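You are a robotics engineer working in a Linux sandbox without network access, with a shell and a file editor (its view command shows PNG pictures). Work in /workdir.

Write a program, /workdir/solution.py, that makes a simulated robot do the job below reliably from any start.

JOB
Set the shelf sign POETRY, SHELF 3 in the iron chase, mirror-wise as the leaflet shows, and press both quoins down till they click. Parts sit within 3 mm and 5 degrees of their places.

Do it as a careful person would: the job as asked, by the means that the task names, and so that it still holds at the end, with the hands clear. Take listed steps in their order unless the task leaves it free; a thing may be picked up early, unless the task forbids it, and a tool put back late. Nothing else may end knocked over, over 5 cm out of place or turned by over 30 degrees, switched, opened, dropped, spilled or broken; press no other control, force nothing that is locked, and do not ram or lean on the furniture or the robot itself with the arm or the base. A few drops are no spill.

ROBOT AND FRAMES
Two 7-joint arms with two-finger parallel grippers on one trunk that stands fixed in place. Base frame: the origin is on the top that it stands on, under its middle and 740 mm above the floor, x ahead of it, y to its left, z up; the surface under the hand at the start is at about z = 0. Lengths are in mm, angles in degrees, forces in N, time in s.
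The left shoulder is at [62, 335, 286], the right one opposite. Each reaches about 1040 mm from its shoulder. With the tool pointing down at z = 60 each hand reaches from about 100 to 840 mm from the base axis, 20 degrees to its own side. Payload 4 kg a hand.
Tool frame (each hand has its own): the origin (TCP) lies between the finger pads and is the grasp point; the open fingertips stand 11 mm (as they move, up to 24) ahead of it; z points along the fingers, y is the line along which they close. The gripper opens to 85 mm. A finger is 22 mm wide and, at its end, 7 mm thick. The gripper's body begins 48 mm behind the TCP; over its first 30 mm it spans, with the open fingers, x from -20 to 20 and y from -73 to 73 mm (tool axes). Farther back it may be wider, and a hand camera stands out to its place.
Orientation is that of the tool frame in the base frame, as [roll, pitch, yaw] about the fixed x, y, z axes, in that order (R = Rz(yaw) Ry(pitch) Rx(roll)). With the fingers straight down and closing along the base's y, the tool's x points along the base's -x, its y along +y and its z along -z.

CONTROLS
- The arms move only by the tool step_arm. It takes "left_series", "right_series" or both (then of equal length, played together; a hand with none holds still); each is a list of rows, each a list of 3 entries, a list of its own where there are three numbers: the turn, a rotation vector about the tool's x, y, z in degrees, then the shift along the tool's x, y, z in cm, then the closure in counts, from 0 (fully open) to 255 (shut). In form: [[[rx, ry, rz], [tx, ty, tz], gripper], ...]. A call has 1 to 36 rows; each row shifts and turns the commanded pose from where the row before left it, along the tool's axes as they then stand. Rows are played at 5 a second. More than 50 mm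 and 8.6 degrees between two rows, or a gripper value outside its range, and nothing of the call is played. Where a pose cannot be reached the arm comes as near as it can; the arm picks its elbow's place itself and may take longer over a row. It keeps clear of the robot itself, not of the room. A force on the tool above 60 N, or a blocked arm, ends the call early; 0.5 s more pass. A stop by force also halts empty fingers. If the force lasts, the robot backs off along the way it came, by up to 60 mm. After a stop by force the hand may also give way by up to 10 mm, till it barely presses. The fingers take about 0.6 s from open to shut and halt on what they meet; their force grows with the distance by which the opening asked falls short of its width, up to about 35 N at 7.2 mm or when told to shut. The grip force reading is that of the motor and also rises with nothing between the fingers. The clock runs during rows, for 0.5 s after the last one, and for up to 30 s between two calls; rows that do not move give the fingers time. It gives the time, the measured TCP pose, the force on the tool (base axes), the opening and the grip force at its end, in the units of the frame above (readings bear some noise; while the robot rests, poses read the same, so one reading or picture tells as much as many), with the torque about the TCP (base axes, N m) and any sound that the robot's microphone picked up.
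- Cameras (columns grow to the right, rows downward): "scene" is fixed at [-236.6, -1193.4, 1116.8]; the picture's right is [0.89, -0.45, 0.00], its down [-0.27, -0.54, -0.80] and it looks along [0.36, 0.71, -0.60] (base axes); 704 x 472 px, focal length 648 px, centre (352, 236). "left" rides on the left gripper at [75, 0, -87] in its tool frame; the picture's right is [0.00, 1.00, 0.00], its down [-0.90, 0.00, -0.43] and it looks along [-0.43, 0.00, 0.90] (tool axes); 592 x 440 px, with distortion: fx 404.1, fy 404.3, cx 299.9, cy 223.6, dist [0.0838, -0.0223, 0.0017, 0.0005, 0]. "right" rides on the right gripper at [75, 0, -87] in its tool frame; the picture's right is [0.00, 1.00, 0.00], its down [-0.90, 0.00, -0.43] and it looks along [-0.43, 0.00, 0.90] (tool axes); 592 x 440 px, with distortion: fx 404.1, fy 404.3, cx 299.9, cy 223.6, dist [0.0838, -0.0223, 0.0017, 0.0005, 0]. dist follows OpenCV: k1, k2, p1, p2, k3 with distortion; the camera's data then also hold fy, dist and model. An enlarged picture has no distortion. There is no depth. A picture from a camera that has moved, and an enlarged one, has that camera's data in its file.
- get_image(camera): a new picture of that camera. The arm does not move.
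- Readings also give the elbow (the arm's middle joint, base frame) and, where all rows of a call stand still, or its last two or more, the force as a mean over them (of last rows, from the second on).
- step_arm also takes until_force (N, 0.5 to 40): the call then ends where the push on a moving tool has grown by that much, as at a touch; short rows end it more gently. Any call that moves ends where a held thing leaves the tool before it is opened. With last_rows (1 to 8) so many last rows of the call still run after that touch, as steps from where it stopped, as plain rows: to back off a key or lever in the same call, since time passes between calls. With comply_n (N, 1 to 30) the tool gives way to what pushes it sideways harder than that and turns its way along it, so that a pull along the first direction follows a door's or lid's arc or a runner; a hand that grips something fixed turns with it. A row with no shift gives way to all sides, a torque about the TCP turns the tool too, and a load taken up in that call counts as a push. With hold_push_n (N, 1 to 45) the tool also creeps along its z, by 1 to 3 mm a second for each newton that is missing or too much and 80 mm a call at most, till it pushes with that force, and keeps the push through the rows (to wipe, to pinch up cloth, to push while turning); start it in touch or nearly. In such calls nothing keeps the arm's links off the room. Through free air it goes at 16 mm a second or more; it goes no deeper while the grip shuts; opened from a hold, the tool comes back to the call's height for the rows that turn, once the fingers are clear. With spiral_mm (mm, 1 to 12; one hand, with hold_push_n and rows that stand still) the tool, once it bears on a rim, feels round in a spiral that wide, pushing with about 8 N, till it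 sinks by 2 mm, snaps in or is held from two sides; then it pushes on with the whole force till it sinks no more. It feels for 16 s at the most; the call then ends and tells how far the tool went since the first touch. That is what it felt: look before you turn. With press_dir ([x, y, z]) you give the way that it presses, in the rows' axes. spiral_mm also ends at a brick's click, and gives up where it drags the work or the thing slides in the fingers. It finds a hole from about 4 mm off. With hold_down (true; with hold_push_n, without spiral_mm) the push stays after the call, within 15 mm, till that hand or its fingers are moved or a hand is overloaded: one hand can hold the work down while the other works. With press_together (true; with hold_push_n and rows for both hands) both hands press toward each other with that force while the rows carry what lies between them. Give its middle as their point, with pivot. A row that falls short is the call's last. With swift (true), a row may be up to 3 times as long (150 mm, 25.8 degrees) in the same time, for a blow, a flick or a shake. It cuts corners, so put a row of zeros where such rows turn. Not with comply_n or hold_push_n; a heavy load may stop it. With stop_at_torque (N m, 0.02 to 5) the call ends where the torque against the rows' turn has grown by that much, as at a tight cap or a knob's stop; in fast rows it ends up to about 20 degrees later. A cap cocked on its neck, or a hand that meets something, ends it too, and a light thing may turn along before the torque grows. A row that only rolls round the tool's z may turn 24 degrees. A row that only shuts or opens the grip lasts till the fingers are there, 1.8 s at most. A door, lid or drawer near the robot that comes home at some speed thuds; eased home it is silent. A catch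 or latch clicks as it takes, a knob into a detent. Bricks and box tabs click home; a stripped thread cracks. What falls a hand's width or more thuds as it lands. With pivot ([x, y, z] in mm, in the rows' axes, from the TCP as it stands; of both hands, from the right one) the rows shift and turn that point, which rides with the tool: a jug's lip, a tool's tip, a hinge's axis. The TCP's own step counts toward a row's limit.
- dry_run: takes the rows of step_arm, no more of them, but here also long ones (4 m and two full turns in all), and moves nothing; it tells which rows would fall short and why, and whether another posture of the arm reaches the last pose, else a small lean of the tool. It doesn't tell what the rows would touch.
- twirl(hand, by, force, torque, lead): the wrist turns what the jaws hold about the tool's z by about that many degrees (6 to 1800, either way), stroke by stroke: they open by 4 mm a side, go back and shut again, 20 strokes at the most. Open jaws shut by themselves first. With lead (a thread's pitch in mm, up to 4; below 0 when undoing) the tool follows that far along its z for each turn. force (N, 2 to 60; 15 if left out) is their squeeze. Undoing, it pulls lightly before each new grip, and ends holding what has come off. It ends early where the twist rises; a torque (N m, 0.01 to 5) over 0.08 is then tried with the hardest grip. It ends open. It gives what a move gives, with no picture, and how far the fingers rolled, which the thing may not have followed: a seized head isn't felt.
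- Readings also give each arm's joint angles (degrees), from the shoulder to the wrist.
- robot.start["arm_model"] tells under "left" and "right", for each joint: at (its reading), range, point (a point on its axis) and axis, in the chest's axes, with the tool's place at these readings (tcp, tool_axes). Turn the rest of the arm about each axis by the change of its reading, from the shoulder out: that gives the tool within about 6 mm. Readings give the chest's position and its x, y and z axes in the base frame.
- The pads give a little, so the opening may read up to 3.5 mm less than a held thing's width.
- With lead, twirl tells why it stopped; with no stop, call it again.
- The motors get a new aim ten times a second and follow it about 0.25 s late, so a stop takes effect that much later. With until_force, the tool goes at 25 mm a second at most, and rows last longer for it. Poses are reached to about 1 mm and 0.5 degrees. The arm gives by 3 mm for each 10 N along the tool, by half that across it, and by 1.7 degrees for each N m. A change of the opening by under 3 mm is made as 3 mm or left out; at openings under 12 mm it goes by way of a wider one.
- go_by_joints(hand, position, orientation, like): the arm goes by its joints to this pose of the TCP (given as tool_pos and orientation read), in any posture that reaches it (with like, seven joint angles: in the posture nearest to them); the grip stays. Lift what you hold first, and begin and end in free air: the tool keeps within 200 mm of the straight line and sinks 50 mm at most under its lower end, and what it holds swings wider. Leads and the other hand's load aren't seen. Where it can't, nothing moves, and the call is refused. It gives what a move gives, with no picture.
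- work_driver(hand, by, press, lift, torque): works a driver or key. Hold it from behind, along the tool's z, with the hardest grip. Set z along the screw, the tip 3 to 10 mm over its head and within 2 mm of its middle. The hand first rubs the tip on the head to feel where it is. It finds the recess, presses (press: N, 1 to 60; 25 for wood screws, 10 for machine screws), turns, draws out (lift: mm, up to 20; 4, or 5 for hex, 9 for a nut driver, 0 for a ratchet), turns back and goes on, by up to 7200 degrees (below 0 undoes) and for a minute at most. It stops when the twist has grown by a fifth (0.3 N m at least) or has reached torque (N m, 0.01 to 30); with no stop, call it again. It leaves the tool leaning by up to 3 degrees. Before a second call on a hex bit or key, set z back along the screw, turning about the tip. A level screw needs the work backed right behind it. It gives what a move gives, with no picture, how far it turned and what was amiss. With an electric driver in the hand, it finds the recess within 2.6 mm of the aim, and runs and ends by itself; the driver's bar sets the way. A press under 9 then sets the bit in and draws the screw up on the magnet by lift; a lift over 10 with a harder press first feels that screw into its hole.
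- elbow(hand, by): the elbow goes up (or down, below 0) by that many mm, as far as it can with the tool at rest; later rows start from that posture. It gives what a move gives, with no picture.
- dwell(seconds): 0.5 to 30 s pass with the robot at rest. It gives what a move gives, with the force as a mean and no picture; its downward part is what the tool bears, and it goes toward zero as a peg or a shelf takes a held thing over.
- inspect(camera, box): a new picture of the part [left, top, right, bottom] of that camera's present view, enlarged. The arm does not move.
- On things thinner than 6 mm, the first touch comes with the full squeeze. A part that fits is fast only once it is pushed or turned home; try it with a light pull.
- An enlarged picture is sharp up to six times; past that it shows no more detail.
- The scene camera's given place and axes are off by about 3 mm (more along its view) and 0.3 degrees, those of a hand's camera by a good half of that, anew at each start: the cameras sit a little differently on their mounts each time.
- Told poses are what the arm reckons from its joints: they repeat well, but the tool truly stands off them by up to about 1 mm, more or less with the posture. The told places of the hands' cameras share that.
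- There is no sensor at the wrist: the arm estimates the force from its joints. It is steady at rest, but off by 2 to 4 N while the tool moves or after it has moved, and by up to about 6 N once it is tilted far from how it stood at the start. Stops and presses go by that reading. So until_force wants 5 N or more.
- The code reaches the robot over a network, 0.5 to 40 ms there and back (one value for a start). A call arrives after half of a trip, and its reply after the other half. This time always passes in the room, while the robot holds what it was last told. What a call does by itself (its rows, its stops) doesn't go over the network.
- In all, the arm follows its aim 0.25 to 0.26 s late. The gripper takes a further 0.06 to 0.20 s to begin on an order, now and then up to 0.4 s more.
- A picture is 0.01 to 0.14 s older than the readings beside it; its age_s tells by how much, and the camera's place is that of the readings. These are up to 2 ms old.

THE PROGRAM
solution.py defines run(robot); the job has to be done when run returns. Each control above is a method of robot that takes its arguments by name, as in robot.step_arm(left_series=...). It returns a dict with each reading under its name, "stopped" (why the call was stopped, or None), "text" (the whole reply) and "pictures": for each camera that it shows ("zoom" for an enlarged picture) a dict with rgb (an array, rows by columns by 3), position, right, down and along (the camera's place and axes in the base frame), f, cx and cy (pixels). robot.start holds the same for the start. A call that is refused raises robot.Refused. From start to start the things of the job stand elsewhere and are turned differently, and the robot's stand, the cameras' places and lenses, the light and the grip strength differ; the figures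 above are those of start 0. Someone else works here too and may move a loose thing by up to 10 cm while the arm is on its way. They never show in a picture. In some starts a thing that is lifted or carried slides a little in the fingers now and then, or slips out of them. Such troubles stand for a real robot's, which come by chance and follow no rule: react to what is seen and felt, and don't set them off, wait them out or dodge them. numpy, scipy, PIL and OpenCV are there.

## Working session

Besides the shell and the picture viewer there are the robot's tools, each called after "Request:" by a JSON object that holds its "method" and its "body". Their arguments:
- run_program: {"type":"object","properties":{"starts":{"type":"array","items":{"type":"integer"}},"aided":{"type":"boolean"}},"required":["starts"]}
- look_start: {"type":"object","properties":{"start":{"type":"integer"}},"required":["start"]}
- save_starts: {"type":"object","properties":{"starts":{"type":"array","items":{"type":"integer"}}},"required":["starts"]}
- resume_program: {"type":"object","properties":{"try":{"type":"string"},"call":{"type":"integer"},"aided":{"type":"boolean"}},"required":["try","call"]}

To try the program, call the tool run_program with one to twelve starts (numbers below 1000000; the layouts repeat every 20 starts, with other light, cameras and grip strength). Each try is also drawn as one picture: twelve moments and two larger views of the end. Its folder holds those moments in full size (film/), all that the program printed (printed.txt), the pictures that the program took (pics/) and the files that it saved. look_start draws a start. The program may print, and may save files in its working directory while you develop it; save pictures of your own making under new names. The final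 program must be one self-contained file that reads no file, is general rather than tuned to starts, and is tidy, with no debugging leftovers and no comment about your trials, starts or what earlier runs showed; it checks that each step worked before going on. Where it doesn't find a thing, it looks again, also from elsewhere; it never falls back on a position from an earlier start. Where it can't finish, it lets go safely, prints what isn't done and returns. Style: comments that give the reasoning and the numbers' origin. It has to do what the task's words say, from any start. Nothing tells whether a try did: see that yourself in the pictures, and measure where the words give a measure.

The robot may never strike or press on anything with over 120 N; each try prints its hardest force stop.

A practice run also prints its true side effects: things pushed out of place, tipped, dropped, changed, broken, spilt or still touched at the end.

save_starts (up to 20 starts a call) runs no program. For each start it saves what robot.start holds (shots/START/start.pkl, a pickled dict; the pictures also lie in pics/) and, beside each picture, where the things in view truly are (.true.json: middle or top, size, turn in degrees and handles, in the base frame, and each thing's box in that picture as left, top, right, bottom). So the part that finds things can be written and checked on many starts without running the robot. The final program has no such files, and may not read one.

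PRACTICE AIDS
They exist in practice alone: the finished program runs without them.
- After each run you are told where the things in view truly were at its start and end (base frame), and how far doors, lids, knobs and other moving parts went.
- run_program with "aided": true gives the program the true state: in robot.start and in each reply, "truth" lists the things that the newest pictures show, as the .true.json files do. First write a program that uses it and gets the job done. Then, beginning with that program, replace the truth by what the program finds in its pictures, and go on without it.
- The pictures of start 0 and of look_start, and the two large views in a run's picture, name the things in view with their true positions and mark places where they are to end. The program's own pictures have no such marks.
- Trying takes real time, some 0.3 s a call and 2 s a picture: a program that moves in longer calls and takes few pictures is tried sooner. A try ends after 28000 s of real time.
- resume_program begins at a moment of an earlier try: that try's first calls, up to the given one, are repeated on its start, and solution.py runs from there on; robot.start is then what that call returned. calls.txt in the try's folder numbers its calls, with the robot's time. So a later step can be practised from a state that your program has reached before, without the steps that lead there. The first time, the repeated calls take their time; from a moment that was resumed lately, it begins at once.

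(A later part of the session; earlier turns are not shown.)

View /workdir/view/scenes0.png

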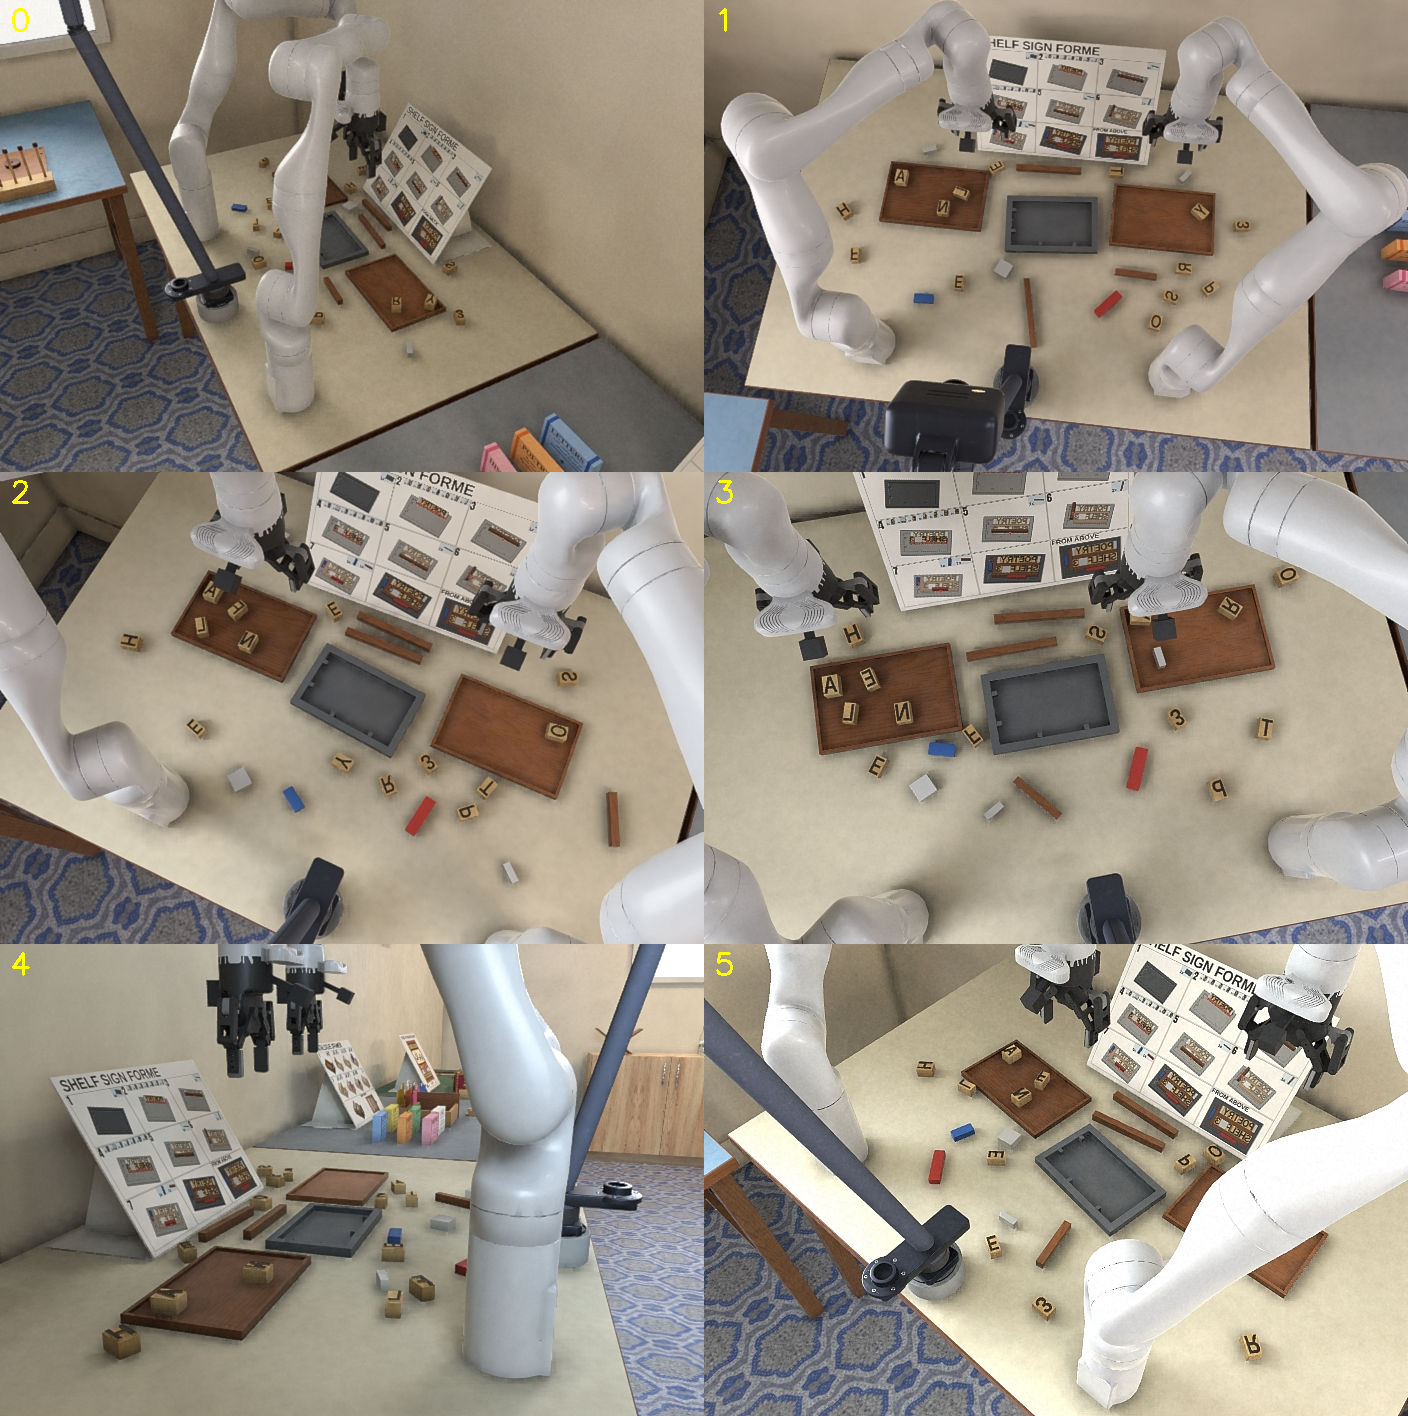

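View /workdir/view/scenes6.png

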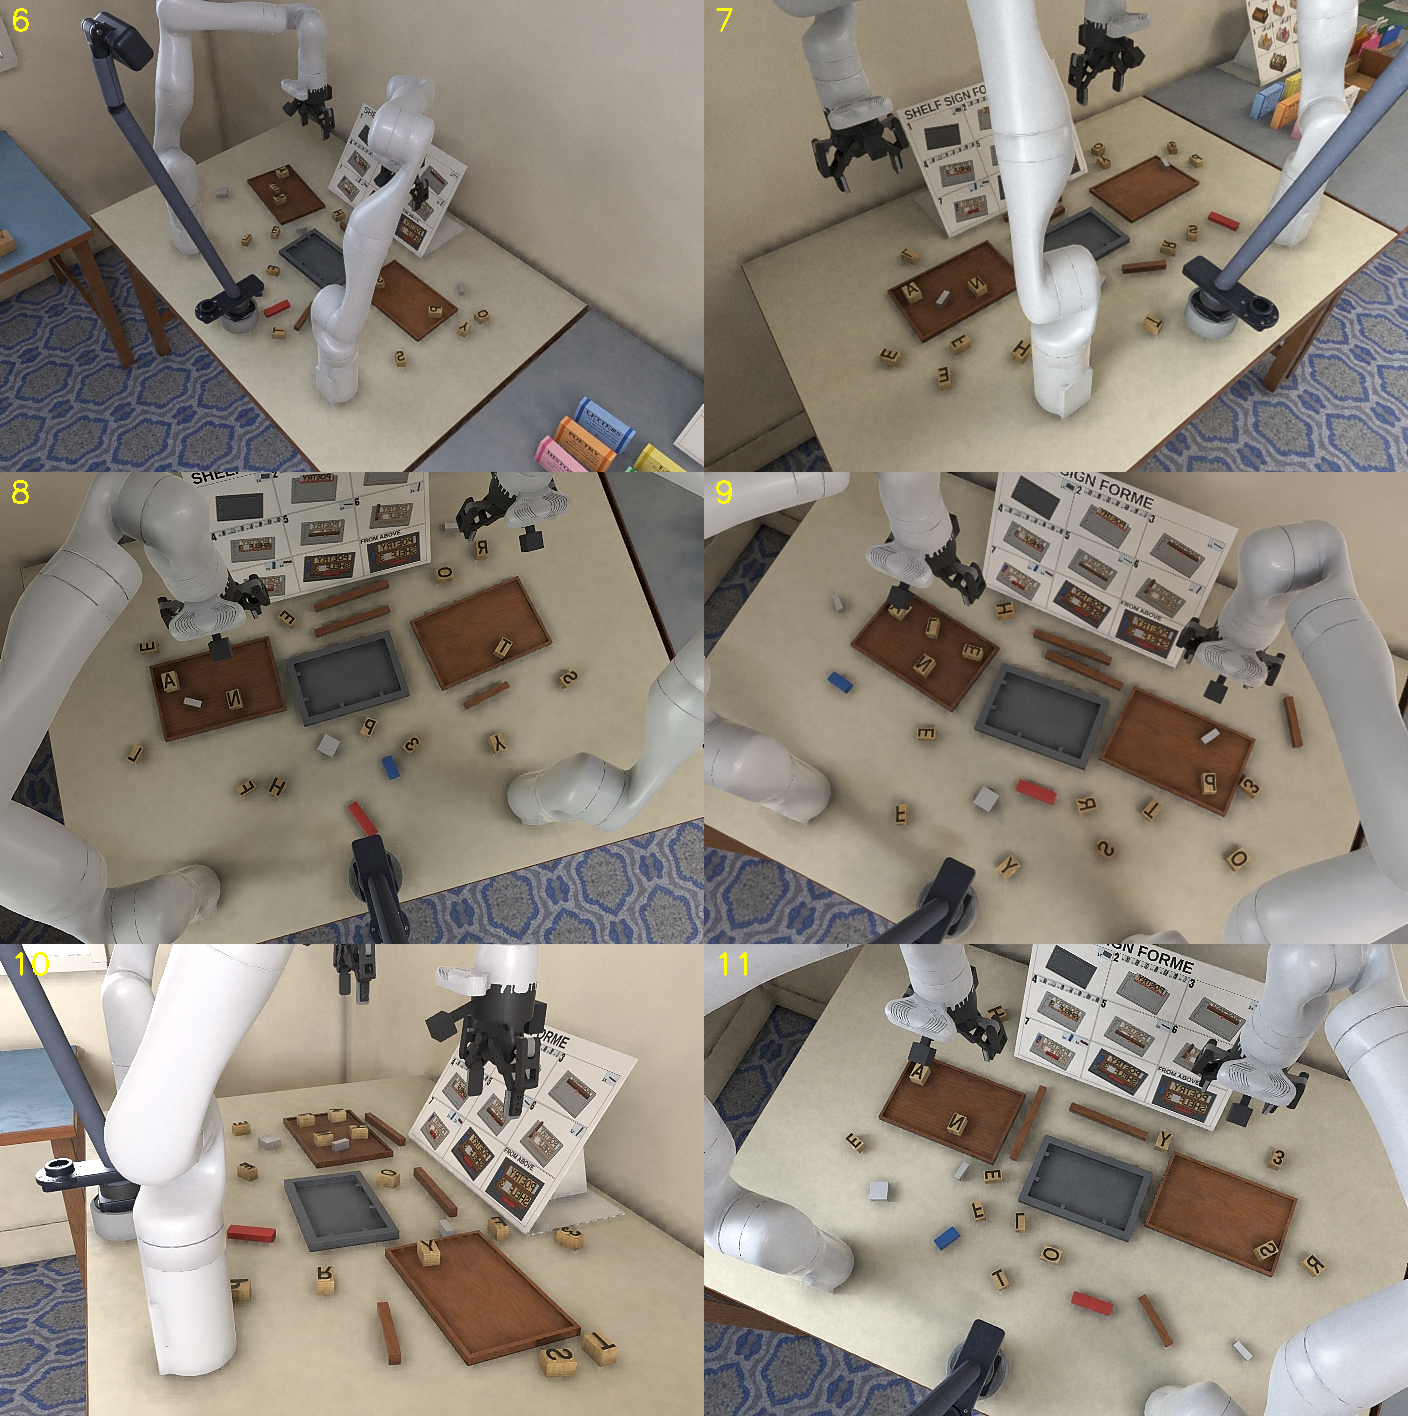

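View /workdir/view/scenes12.png

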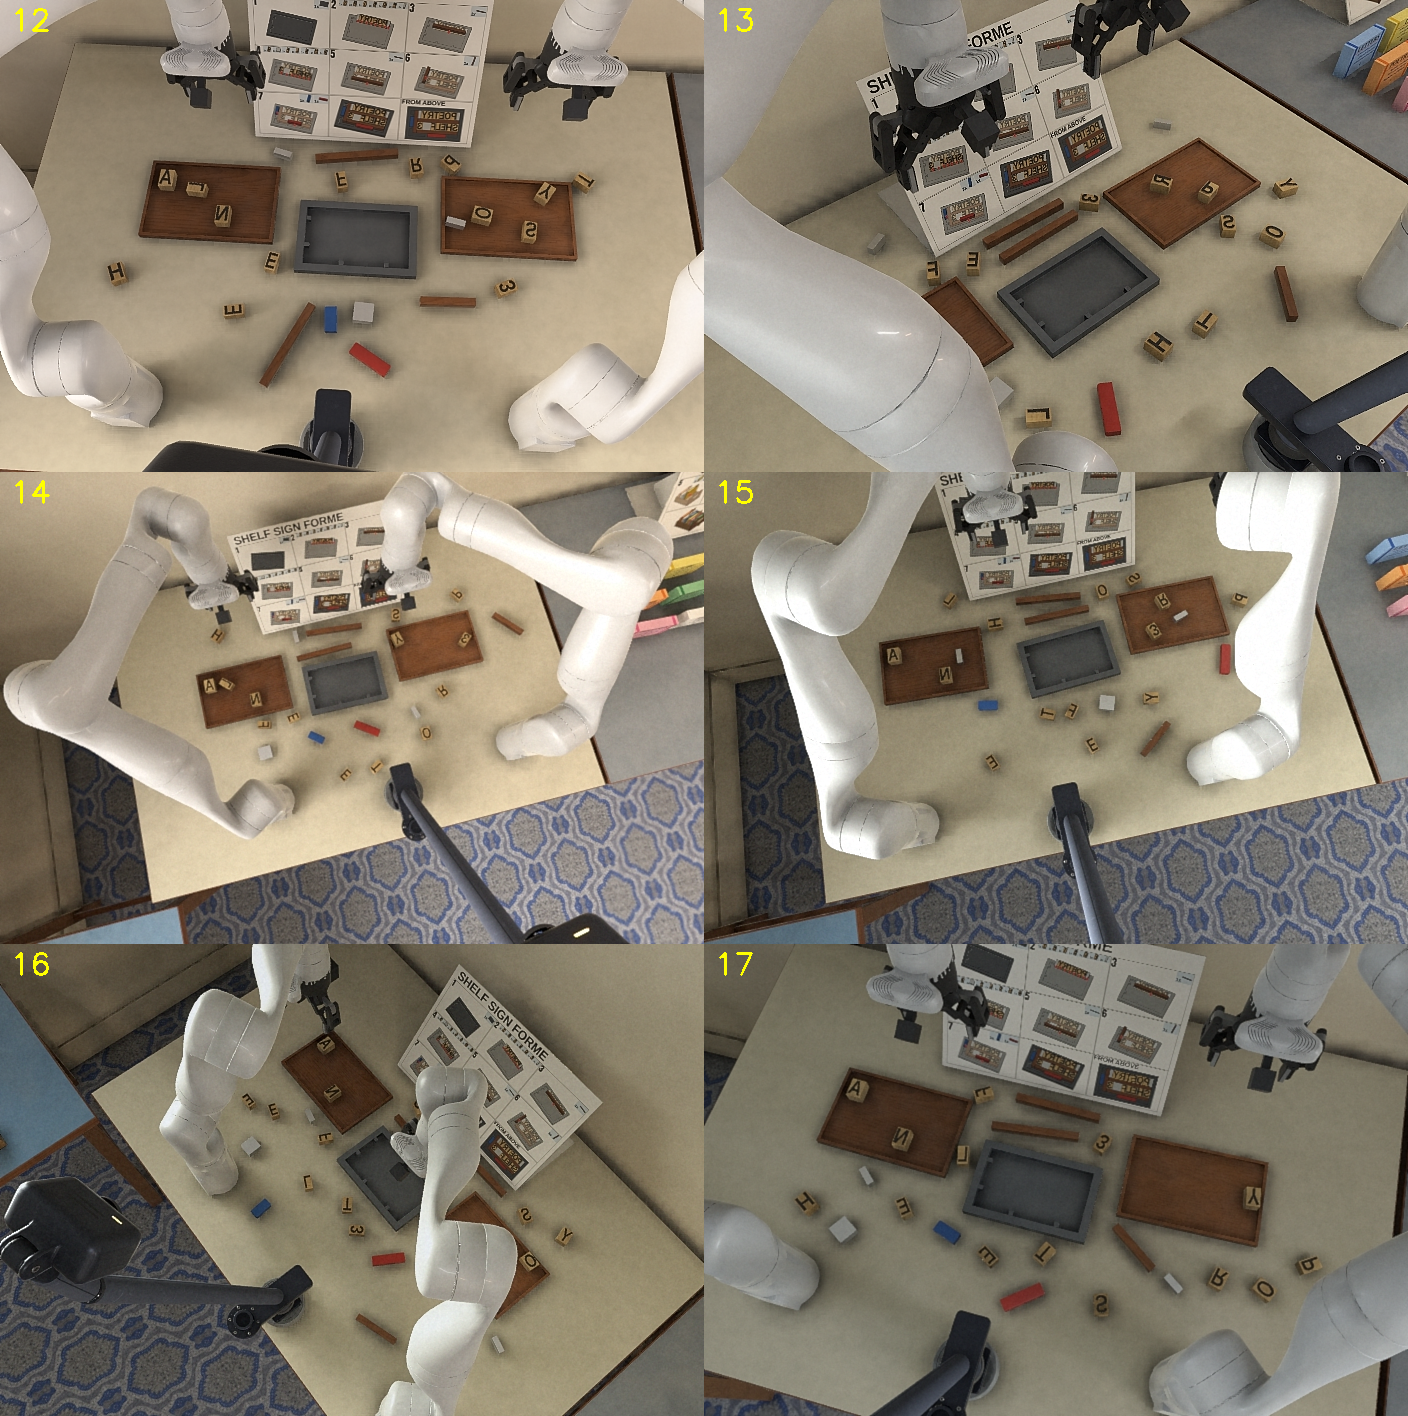

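```bash
cd /workdir; cat > solution.py <<'EOF'
import numpy as np, cv2
def run(robot):
    s=robot.start
    print(s.keys())
    print([k for k in dir(robot) if not k.startswith('_')])
    if 'truth' in s: print(s['truth'])
    # leaflet panels in scene camera start 12
    for i,box in enumerate([(255,0,335,55),(330,0,410,55),(405,0,490,55),(255,45,335,100),(330,45,410,100),(402,45,485,100),(255,92,335,145),(325,92,405,145),(398,92,478,147),(285,190,425,285)]):
        r=robot.inspect(camera='scene',box=list(box))
        p=r['pictures']['zoom']
        print(r['text'], {k:v for k,v in p.items() if k!='rgb'}, p['rgb'].shape)
        if 'truth' in r: print([t['name'] for t in r['truth']] if isinstance(r['truth'],list) else r['truth'])
EOF
```

```text
(no output)
```

Request:
{"method": "run_program", "body": {"starts": [12], "aided": true}}

```text
start 12: the program ran to its end; ended at 0 s after 10 calls; force stops 0; side effects: none; picture: runs/003_start12/film.png
truly, at the start (base frame, mm): iron chase middle [365.0, -20.0, 8.0], turned -90.0 degrees; narrow quad middle [532.0, 132.0, 9.0], turned 164.0 degrees; letter p block middle [527.0, -190.0, 12.0], turned -41.0 degrees; letter o block middle [420.0, -246.0, 18.0], turned 167.0 degrees; letter e block middle [214.0, 184.0, 12.0], turned -170.0 degrees; letter t block middle [504.0, -440.0, 12.0], turned 144.0 degrees; letter r block middle [516.0, -124.0, 12.0], turned 100.0 degrees; letter y block middle [472.0, -364.0, 18.0], turned 57.0 degrees; narrow quad middle [403.0, -198.0, 15.0], turned -13.0 degrees; long reglet middle [162.0, 86.0, 9.0], turned -26.0 degrees; letter s block middle [392.0, -331.0, 18.0], turned 82.0 degrees; letter h block middle [270.0, 398.0, 12.0], turned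 -64.0 degrees; letter e block middle [307.0, 128.0, 12.0], turned 79.0 degrees; letter l block middle [442.0, 282.0, 18.0], turned -5.0 degrees; letter f block middle [478.0, 16.0, 12.0], turned 104.0 degrees; word space block middle [225.0, -39.0, 9.0], turned -3.0 degrees
truly, at the end (base frame, mm): iron chase middle [365.0, -20.0, 8.0], turned -90.0 degrees; narrow quad middle [532.0, 132.0, 9.0], turned 164.0 degrees; letter p block middle [527.0, -190.0, 12.0], turned -41.0 degrees; letter o block middle [420.0, -246.0, 18.0], turned 167.0 degrees; letter e block middle [214.0, 184.0, 12.0], turned -170.0 degrees; letter t block middle [504.0, -440.0, 12.0], turned 144.0 degrees; letter r block middle [516.0, -124.0, 12.0], turned 100.0 degrees; letter y block middle [472.0, -364.0, 18.0], turned 57.0 degrees; narrow quad middle [403.0, -198.0, 15.0], turned -13.0 degrees; long reglet middle [162.0, 86.0, 9.0], turned -26.0 degrees; letter s block middle [392.0, -331.0, 18.0], turned 82.0 degrees; letter h block middle [270.0, 398.0, 12.0], turned -64.0 degrees; letter e block middle [307.0, 128.0, 12.0], turned 79.0 degrees; letter l block middle [442.0, 282.0, 18.0], turned -5.0 degrees; letter f block middle [478.0, 16.0, 12.0], turned 104.0 degrees; word space block middle [225.0, -39.0, 9.0], turned -3.0 degrees
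e block', 'letter t block', 'letter r block', 'letter y block', 'narrow quad', 'long reglet', 'letter s block', 'letter h block', 'letter e block', 'letter l block', 'letter f block', 'word space block']
8.80 times; it has an f, cx and cy of its own {'position': array([-109.7,  -32.4, 1089. ]), 'right': array([ 0.0562, -0.9984,  0.    ]), 'down': array([-0.9149, -0.0515, -0.4004]), 'along': array([ 0.3998,  0.0225, -0.9163]), 'f': 5706.0, 'cx': 853.6, 'cy': 1270.0, 'age_s': 0.138} (472, 704, 3)
['iron chase', 'narrow quad', 'letter p block', 'letter o block', 'letter e block', 'letter t block', 'letter r block', 'letter y block', 'narrow quad', 'long reglet', 'letter s block', 'letter h block', 'letter e block', 'letter l block', 'letter f block', 'word space block']
8.80 times; it has an f, cx and cy of its own {'position': array([-109.7,  -32.4, 1089. ]), 'right': array([ 0.0562, -0.9984,  0.    ]), 'down': array([-0.9149, -0.0515, -0.4004]), 'along': array([ 0.3998,  0.0225, -0.9163]), 'f': 5706.0, 'cx': 237.6, 'cy': 1270.0, 'age_s': 0.115} (472, 704, 3)
['iron chase', 'narrow quad', 'letter p block', 'letter o block', 'letter e block', 'letter t block', 'letter r block', 'letter y block', 'narrow quad', 'long reglet', 'letter s block', 'letter h block', 'letter e block', 'letter l block', 'letter f block', 'word space block']
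8.58 times; it has an f, cx and cy of its own {'position': array([-109.7,  -32.4, 1089. ]), 'right': array([ 0.0562, -0.9984,  0.    ]), 'down': array([-0.9149, -0.0515, -0.4004]), 'along': array([ 0.3998,  0.0225, -0.9163]), 'f': 5564.5, 'cx': -386.0, 'cy': 1235.8, 'age_s': 0.135} (472, 704, 3)
['iron chase', 'narrow quad', 'letter p block', 'letter o block', 'letter e block', 'letter t block', 'letter r block', 'letter y block', 'narrow quad', 'long reglet', 'letter s block', 'letter h block', 'letter e block', 'letter l block', 'letter f block', 'word space block']
4.97 times; it has an f, cx and cy of its own {'position': array([-109.7,  -32.4, 1089. ]), 'right': array([ 0.0562, -0.9984,  0.    ]), 'down': array([-0.9149, -0.0515, -0.4004]), 'along': array([ 0.3998,  0.0225, -0.9163]), 'f': 3221.5, 'cx': 337.1, 'cy': 228.5, 'age_s': 0.112} (472, 704, 3)
['iron chase', 'narrow quad', 'letter p block', 'letter o block', 'letter e block', 'letter t block', 'letter r block', 'letter y block', 'narrow quad', 'long reglet', 'letter s block', 'letter h block', 'letter e block', 'letter l block', 'letter f block', 'word space block']
```

```bash
cd /workdir; ls runs/003_start12 runs/003_start12/*/; head -c 3000 runs/003_start12/printed.txt; cat runs/003_start12/calls.txt; python3 -c "
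import cv2,glob,numpy as np
fs=sorted(glob.glob('runs/003_start12/pics/*zoom*.png'))
ims=[cv2.imread(f) for f in fs]
print(fs)
cv2.imwrite('view/leaf.png',np.vstack([np.hstack(ims[i:i+3]) for i in (0,3,6)]))
"
```

```text
runs/003_start12:
calls.txt
film
film.png
pics
printed.txt
solution.py

runs/003_start12/film/:
00_0s.png
01_0s.png
02_0s.png
03_0s.png
04_0s.png
05_0s.png
06_0s.png
07_0s.png
08_0s.png
09_0s.png
10_0s.png
11_0s.png

runs/003_start12/pics/:
000_left.json
000_left.png
000_right.json
000_right.png
000_scene.json
000_scene.png
001_zoom.json
001_zoom.png
002_zoom.json
002_zoom.png
003_zoom.json
003_zoom.png
004_zoom.json
004_zoom.png
005_zoom.json
005_zoom.png
006_zoom.json
006_zoom.png
007_zoom.json
007_zoom.png
008_zoom.json
008_zoom.png
009_zoom.json
009_zoom.png
010_zoom.json
010_zoom.png
dict_keys(['stopped', 'text', 'time_s', 'left_tool_pos', 'left_orientation', 'left_contact_force', 'left_torque', 'left_opening', 'left_grasp_force', 'left_joint angles', 'left_elbow', 'right_tool_pos', 'right_orientation', 'right_contact_force', 'right_torque', 'right_opening', 'right_grasp_force', 'right_joint angles', 'right_elbow', 'chest position', 'chest axes', 'truth', 'pictures', 'arm_model'])
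['Refused', 'start']
[{'name': 'iron chase', 'centre': [365.0, -20.0, 8.0], 'size': [217.0, 139.0, 15.0], 'yaw': -90.0, 'tilt': 0, 'foot_top_z': [0.0, 15.0]}, {'name': 'narrow quad', 'centre': [532.0, 132.0, 9.0], 'size': [12.0, 34.0, 17.0], 'yaw': 164.0, 'tilt': 0, 'foot_top_z': [0.0, 17.0]}, {'name': 'letter p block', 'centre': [527.0, -190.0, 12.0], 'size': [22.0, 34.0, 23.0], 'yaw': -41.0, 'tilt': 0, 'foot_top_z': [0.0, 23.0]}, {'name': 'letter o block', 'centre': [420.0, -246.0, 18.0], 'size': [25.0, 34.0, 23.0], 'yaw': 167.0, 'tilt': 0, 'foot_top_z': [6.0, 29.0]}, {'name': 'letter e block', 'centre': [214.0, 184.0, 12.0], 'size': [20.0, 34.0, 23.0], 'yaw': -170.0, 'tilt': 0, 'foot_top_z': [0.0, 23.0]}, {'name': 'letter t block', 'centre': [504.0, -440.0, 12.0], 'size': [22.0, 34.0, 23.0], 'yaw': 144.0, 'tilt': 0, 'foot_top_z': [0.0, 23.0]}, {'name': 'letter r block', 'centre': [516.0, -124.0, 12.0], 'size': [23.0, 34.0, 23.0], 'yaw': 100.0, 'tilt': 0, 'foot_top_z': [0.0, 23.0]}, {'name': 'letter y block', 'centre': [472.0, -364.0, 18.0], 'size': [24.0, 34.0, 23.0], 'yaw': 57.0, 'tilt': 0, 'foot_top_z': [6.0, 29.0]}, {'name': 'narrow quad', 'centre': [403.0, -198.0, 15.0], 'size': [12.0, 34.0, 17.0], 'yaw': -13.0, 'tilt': 0, 'foot_top_z': [6.0, 23.0]}, {'name': 'long reglet', 'centre': [162.0, 86.0, 9.0], 'size': [159.0, 14.0, 17.0], 'yaw': -26.0, 'tilt': 0, 'foot_top_z': [0.0, 17.0]}, {'name': 'letter s block', 'centre': [392.0, -331.0, 18.0], 'size': [22.0, 34.0, 23.0], 'yaw': 82.0, 'tilt': 0, 'foot_top_z': [6.0, 29.0]}, {'name': 'letter h block', 'centre': [270.0, 398.0, 12.0], 'size': [26.0, 34.0, 23.0], 'yaw': -64.0, 'tilt': 0, 'foot_top_z': [0.0, 23.0]}, {'name': 'letter e block', 'centre': [307.0, 128.0, 12.0], 'size': [20.0, 34.0, 23.0], 'yaw': 79.0, 'tilt':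 0, 'foot_top_z': [0.0, 23.0]}, {'name': 'letter l block', 'centre': [442.0, 282.0, 18.0], 'size': [18.0, 34.0, 23.0], 'yaw': -5.0, 'tilt': 0, 'foot_top_z': [6.0, 29.0]}, {'name': 'letter f block', 'centre': [478.0, 16.0, 12.0], 'size': [19.0, 34.0, 23.0], 'yaw': 104.0, 'tilt': 0, 'foot_top_z': [0.0, 23.0]}, {'name': 'word space block', 'centre': [225.0, -39.0, 9.0], 'size': [33.0, 34.0, 17.0], 'yaw': -3.0, 'tilt': 0, 'foot_top_z': [0.0, 17.0]}]
8.58 times; it has an f, cx and cy of its own {'position': array([-109.7,  -32.4, 1089. ]), 'right': array([ 0.0562, -0.9984,  0.    ]), 'down': array([-0.9149, -0.0515, -0.4004]), 'along': array([ 0.3998,  0.0225, -0.9163]), 'f': 5564.5, 'cx': 841.2, 'cy': 2025.3, 'age_s': 0.122} (472, 704, 3)
['iron chase', 'narrow quad', 'letter p block', 1 0.0 s inspect
2 0.1 s inspect
3 0.1 s inspect
4 0.1 s inspect
5 0.1 s inspect
6 0.1 s inspect
7 0.1 s inspect
8 0.1 s inspect
9 0.1 s inspect
10 0.1 s inspect
['runs/003_start12/pics/001_zoom.png', 'runs/003_start12/pics/002_zoom.png', 'runs/003_start12/pics/003_zoom.png', 'runs/003_start12/pics/004_zoom.png', 'runs/003_start12/pics/005_zoom.png', 'runs/003_start12/pics/006_zoom.png', 'runs/003_start12/pics/007_zoom.png', 'runs/003_start12/pics/008_zoom.png', 'runs/003_start12/pics/009_zoom.png', 'runs/003_start12/pics/010_zoom.png']
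```

View /workdir/view/leaf.png

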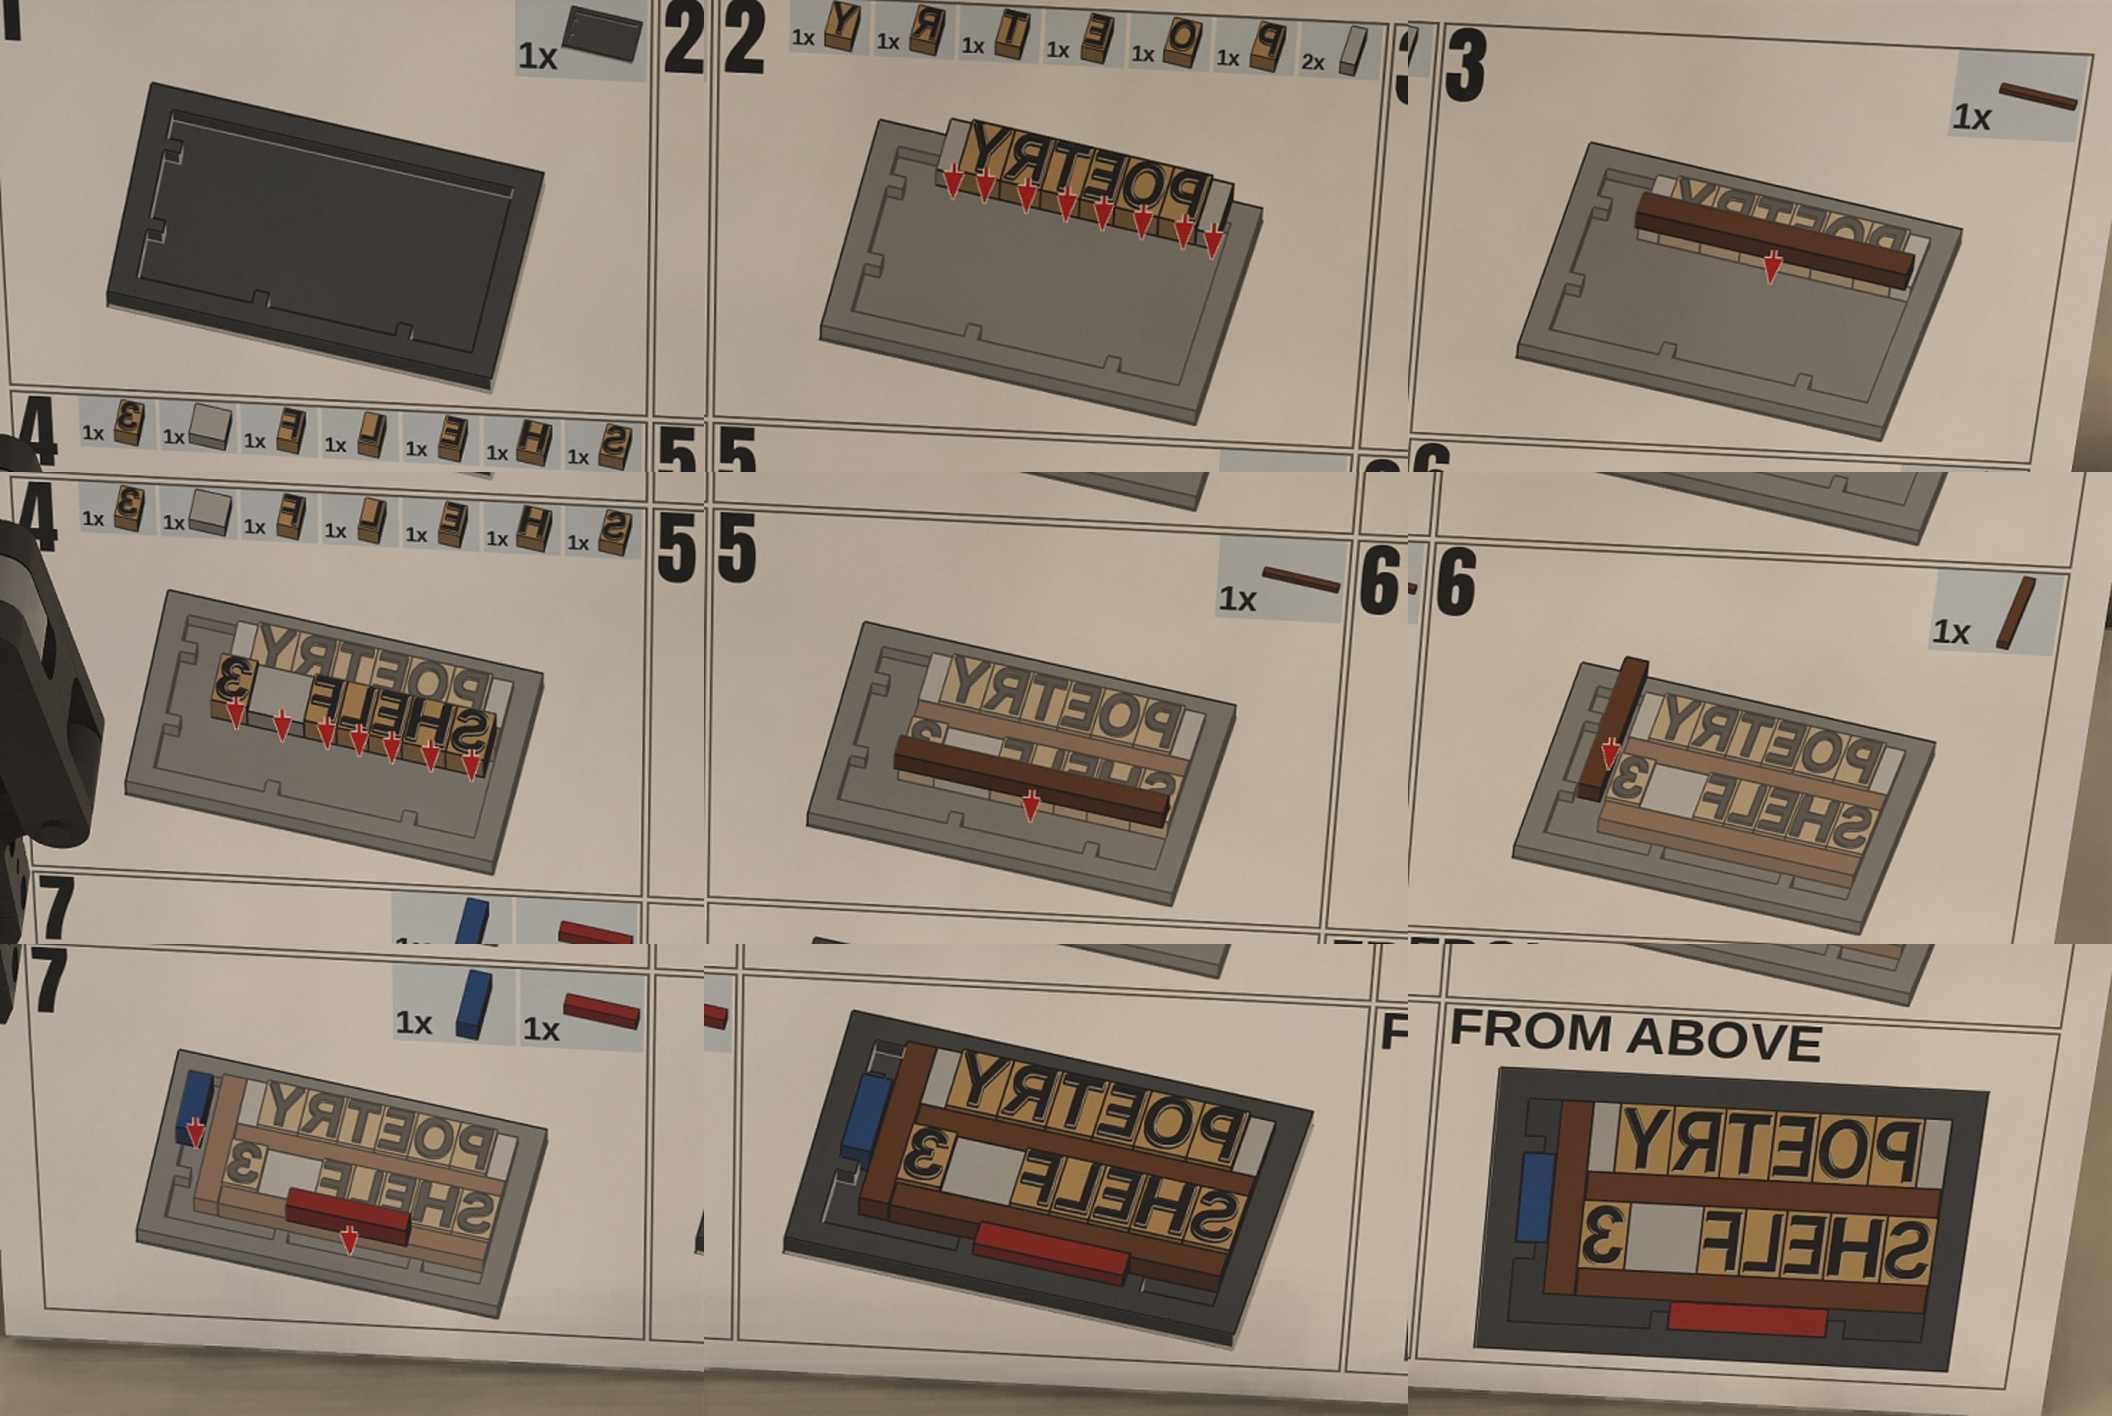

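View /workdir/runs/003_start12/film.png

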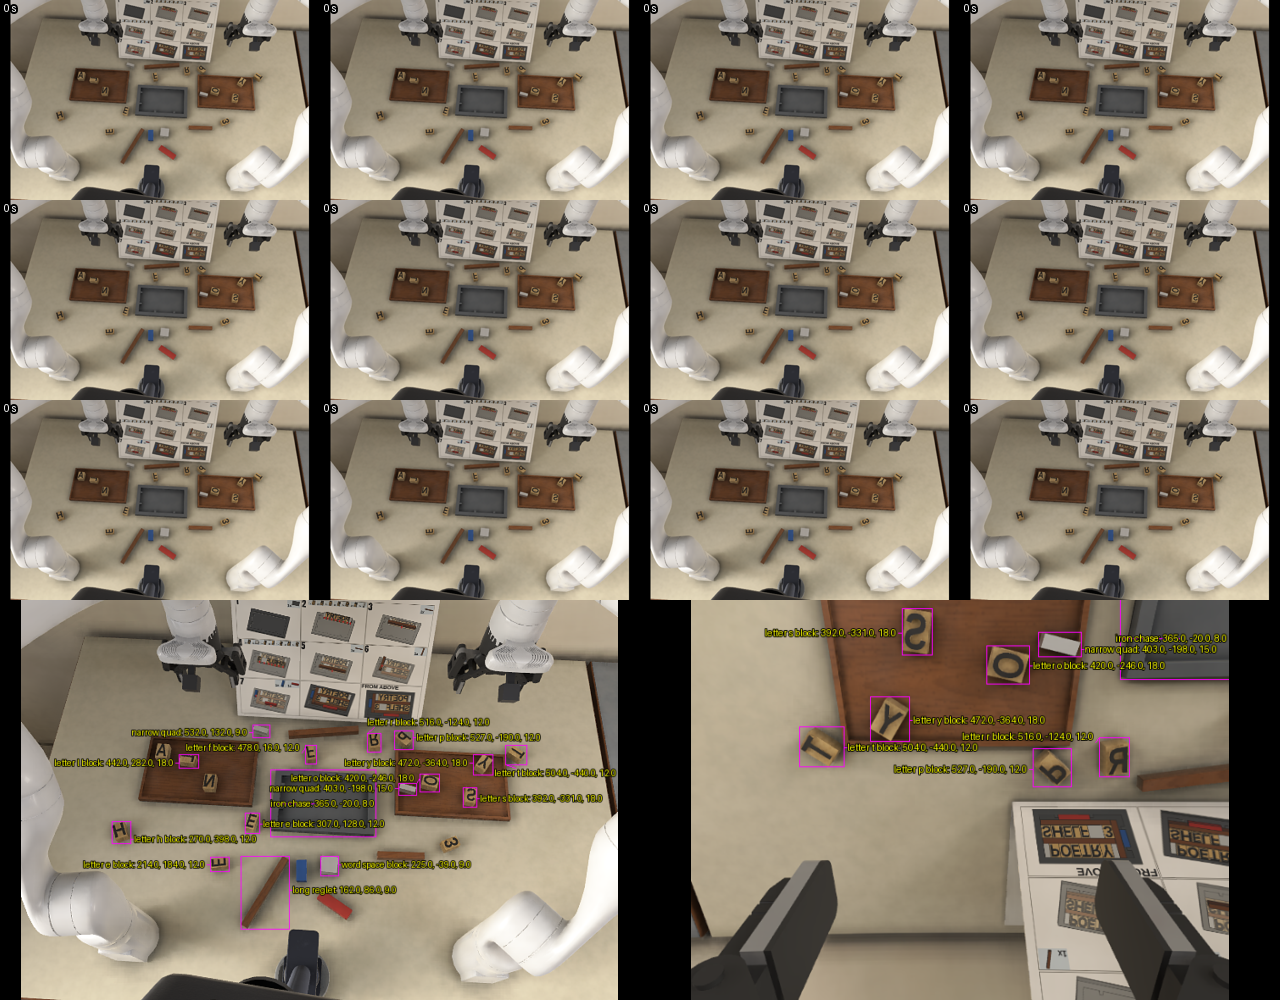

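```bash
cd /workdir; mkdir -p dev; cat > dev/base0.py <<'EOF'
import numpy as np, cv2, time, os
from scipy.spatial.transform import Rotation as Rot
def rpy(o): return Rot.from_euler('xyz',o,degrees=True).as_matrix()
def down(yaw,tilt=0):
    # yaw: direction of tool x (camera side) in the base frame
    return Rot.from_euler('z',yaw,degrees=True).as_matrix()@np.diag([1.,-1,-1])@Rot.from_euler('y',tilt,degrees=True).as_matrix()
class H:
    def __init__(s,robot):
        s.r=robot; s.last=dict(robot.start); s.g={'left':0,'right':0}
    def pose(s,h): return np.array(s.last[h+'_tool_pos'],float), rpy(s.last[h+'_orientation'])
    def rows(s,h,wps,step=40,rstep=8):
        p,R=s.pose(h); out=[]
        for (q,Q) in wps:
            q=np.array(q,float)
            rv=Rot.from_matrix(R.T@Q).as_rotvec()
            n=int(max(1,np.ceil(np.linalg.norm(q-p)/step),np.ceil(np.degrees(np.linalg.norm(rv))/rstep)))
            d=(q-p)/n
            for i in range(n):
                out.append([list(np.degrees(rv/n)),list(R.T@d/10),int(s.g[h])])
                R=R@Rot.from_rotvec(rv/n).as_matrix()
            p=q
        return out
    def call(s,name,**kw):
        t=time.time(); r=getattr(s.r,name)(**kw); s.last.update(r)
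        return r
    def go(s,h,q,Q,step=40,still=0,**kw):
        rows=s.rows(h,[(q,Q)],step)+[[[0,0,0],[0,0,0],int(s.g[h])]]*still
        for i in range(0,len(rows),36):
            r=s.call('step_arm',**{h+'_series':rows[i:i+36]},**kw)
        p,R=s.pose(h)
        print('go',h,np.round(q,1),'err',np.round(p-q,1),np.round(Rot.from_matrix(R@Q.T).as_rotvec(degrees=True),2),'F',r[h+'_contact_force'],'op',r[h+'_opening'],r[h+'_grasp_force'],'j',r[h+'_joint angles'],r['stopped'],'t',r['time_s'],list(r.get('pictures',{})),r.get('sound'))
        return r
    def grip(s,h,g,n=1):
        s.g[h]=g
        r=s.call('step_arm',**{h+'_series':[[[0,0,0],[0,0,0],int(g)]]*n})
        print('grip',h,g,'op',r[h+'_opening'],r[h+'_grasp_force'],r[h+'_tool_pos'],'F',r[h+'_contact_force'],'t',r['time_s'],r['stopped'])
        return r
    def zoom(s,h,box):
        return s.r.inspect(camera=h,box=list(box))['pictures']['zoom']
EOF
cat dev/base0.py > solution.py; cat >> solution.py <<'EOF'
def run(robot):
    print(os.getcwd(), os.listdir('.'), os.path.exists('/workdir/dev'))
    h=H(robot)
    t=time.time()
    r=h.go('left',[400,400,300],down(180)); print(r['text']); print(r.keys()); print(time.time()-t)
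    r=h.go('right',[380,-20,200],down(180,25.5))
    print(robot.dry_run(right_series=h.rows('right',[([365,-20,100],down(90))])))
    print(robot.dry_run(right_series=h.rows('right',[([365,-20,100],down(-90))])))
    t=time.time(); r=robot.get_image(camera='right'); print(r['text'], r.keys(), time.time()-t)
    r=h.go('right',[410,-20,130],down(180,25.5))
    r=robot.get_image(camera='right')
    r=h.go('right',[410,-20,130],down(180,-25.5))
    r=robot.get_image(camera='right')
    r=h.go('right',[365,-20,130],down(180))
    t=time.time(); z=h.zoom('right',(0,0,592,440)); print({k:v for k,v in z.items() if k!='rgb'},z['rgb'].shape,time.time()-t)
    for g in (50,100,150,200,230,255,200,150,100,0):
        h.grip('right',g)
    for i in range(6):
        p,R=h.pose('right')
        h.go('right',p+[0.5,0,0],R)
    h.go('right',[365,-20,130],down(-90))
    h.go('right',[365,-20,130],down(180))
    h.go('right',[365,-20,130],down(90))
EOF
```

```text
(no output)
```

Request:
{"method": "run_program", "body": {"starts": [12]}}

```text
start 12: the program ran to its end; ended at 32 s after 30 calls; force stops 0; side effects: none; picture: runs/004_start12/film.png
truly, at the start (base frame, mm): iron chase middle [365.0, -20.0, 8.0], turned -90.0 degrees; narrow quad middle [532.0, 132.0, 9.0], turned 164.0 degrees; letter p block middle [527.0, -190.0, 12.0], turned -41.0 degrees; letter o block middle [420.0, -246.0, 18.0], turned 167.0 degrees; letter e block middle [214.0, 184.0, 12.0], turned -170.0 degrees; letter t block middle [504.0, -440.0, 12.0], turned 144.0 degrees; letter r block middle [516.0, -124.0, 12.0], turned 100.0 degrees; letter y block middle [472.0, -364.0, 18.0], turned 57.0 degrees; narrow quad middle [403.0, -198.0, 15.0], turned -13.0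 degrees; long reglet middle [162.0, 86.0, 9.0], turned -26.0 degrees; letter s block middle [392.0, -331.0, 18.0], turned 82.0 degrees; letter h block middle [270.0, 398.0, 12.0], turned -64.0 degrees; letter e block middle [307.0, 128.0, 12.0], turned 79.0 degrees; letter l block middle [442.0, 282.0, 18.0], turned -5.0 degrees; letter f block middle [478.0, 16.0, 12.0], turned 104.0 degrees; word space block middle [225.0, -39.0, 9.0], turned -3.0 degrees
truly, at the end (base frame, mm): iron chase middle [365.0, -20.0, 8.0], turned -90.0 degrees; narrow quad middle [532.0, 132.0, 9.0], turned 164.0 degrees; letter p block middle [527.0, -190.0, 12.0], turned -41.0 degrees; letter o block middle [420.0, -246.0, 18.0], turned 167.0 degrees; letter e block middle [214.0, 184.0, 12.0], turned -170.0 degrees; letter t block middle [504.0, -440.0, 12.0], turned 144.0 degrees; letter r block middle [516.0, -124.0, 12.0], turned 100.0 degrees; letter y block middle [472.0, -364.0, 18.0], turned 57.0 degrees; narrow quad middle [403.0, -198.0, 15.0], turned -13.0 degrees; long reglet middle [162.0, 86.0, 9.0], turned -26.0 degrees; letter s block middle [392.0, -331.0, 18.0], turned 82.0 degrees; letter h block middle [270.0, 398.0, 12.0], turned -64.0 degrees; letter e block middle [307.0, 128.0, 12.0], turned 79.0 degrees; letter l block middle [442.0, 282.0, 18.0], turned -5.0 degrees; letter f block middle [478.0, 16.0, 12.0], turned 104.0 degrees; word space block middle [225.0, -39.0, 9.0], turned -3.0 degrees
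5 [] None
{'position': array([289.6, -19.6, 216.8]), 'right': array([-0.0028,  1.    , -0.0041]), 'down': array([0.9021, 0.0043, 0.4315]), 'along': array([ 0.4315, -0.0025, -0.9021]), 'f': 416.9, 'cx': 299.8, 'cy': 226.0, 'age_s': 0.118} (444, 592, 3) 0.4064321517944336
grip right 50 op 68.4 0.1 [364.6, -20.1, 130.1] F [0.2, 0.8, -1.1] t 9.4 None
grip right 100 op 52.3 0.1 [364.6, -20.2, 130.1] F [0.3, 0.8, -1.1] t 10.3 None
grip right 150 op 35.3 0.0 [364.6, -20.1, 130.1] F [0.2, 0.8, -1.1] t 11.7 None
grip right 200 op 18.0 0.0 [364.6, -20.1, 130.0] F [0.2, 0.8, -1.2] t 12.8 None
grip right 230 op 8.4 0.0 [364.6, -20.1, 130.0] F [0.2, 0.9, -1.2] t 13.7 None
grip right 255 op 0.0 32.3 [364.5, -20.1, 130.0] F [0.2, 0.9, -1.1] t 14.6 None
grip right 200 op 18.0 0.2 [364.5, -20.1, 129.9] F [0.3, 0.9, -1.2] t 15.7 None
grip right 150 op 34.8 0.0 [364.5, -20.1, 129.9] F [0.2, 0.9, -1.2] t 16.8 None
grip right 100 op 52.1 0.1 [364.5, -20.1, 129.9] F [0.2, 0.8, -1.2] t 17.9 None
grip right 0 op 84.7 0.0 [364.5, -20.1, 129.8] F [0.2, 0.9, -1.2] t 19.0 None
go right [365.  -20.1 129.8] err [ 0.3  0.  -0.2] [0. 0. 0.] F [-0.2, 0.7, -1.2] op 84.7 0.0 j [10.1, 42.8, -56.9, 102.2, 41.7, 59.2, 96.8] None t 19.8 [] None
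go right [365.8 -20.1 129.6] err [-0.5  0.  -0.1] [0. 0. 0.] F [-0.2, 0.7, -1.1] op 84.7 0.1 j [10.1, 42.8, -56.9, 102.2, 41.7, 59.2, 96.8] None t 20.5 [] None
go right [365.8 -20.1 129.5] err [0.8 0.  0.2] [0. 0. 0.] F [-0.4, 0.5, -1.0] op 84.7 0.0 j [10.1, 42.9, -56.9, 102.0, 41.7, 59.2, 97.0] None t 21.2 [] None
go right [367.1 -20.1 129.7] err [-0.6  0.1 -0.1] [0. 0. 0.] F [-0.4, 0.6, -1.0] op 84.7 0.1 j [10.1, 42.9, -56.9, 102.0, 41.7, 59.2, 96.9] None t 21.9 [] None
go right [367.  -20.  129.6] err [ 0.7 -1.   0. ] [0. 0. 0.] F [-0.3, 0.9, -0.9] op 84.7 0.0 j [9.9, 42.9, -56.9, 102.0, 41.7, 59.2, 97.1] None t 22.6 [] None
go right [368.2 -21.  129.6] err [-0.4  0.7  0.2] [0. 0. 0.] F [-0.5, 1.1, -0.2] op 84.7 0.0 j [10.0, 43.0, -56.9, 101.9, 41.7, 59.3, 97.1] None t 23.3 [] None
go right [365 -20 130] err [-0.1  0.  -0.4] [-0.   0.1  0.1] F [0.0, 0.2, -0.2] op 84.7 0.0 j [3.7, 55.4, -76.6, 102.2, 57.1, 72.2, 173.7] None t 26.2 [] None
go right [365 -20 130] err [ 0.1 -0.3 -0.3] [-0.  -0.1 -0.1] F [-0.1, 1.3, -0.6] op 84.7 0.0 j [9.8, 42.8, -57.3, 102.6, 42.1, 58.7, 96.3] None t 29.1 [] None
go right [365 -20 130] err [-0.3 -0.1  0. ] [-0.   0.2  0.2] F [-0.5, 1.3, -0.1] op 84.7 0.0 j [22.6, 33.7, -33.5, 102.8, 23.2, 50.6, 23.6] None t 32.0 [] None
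```

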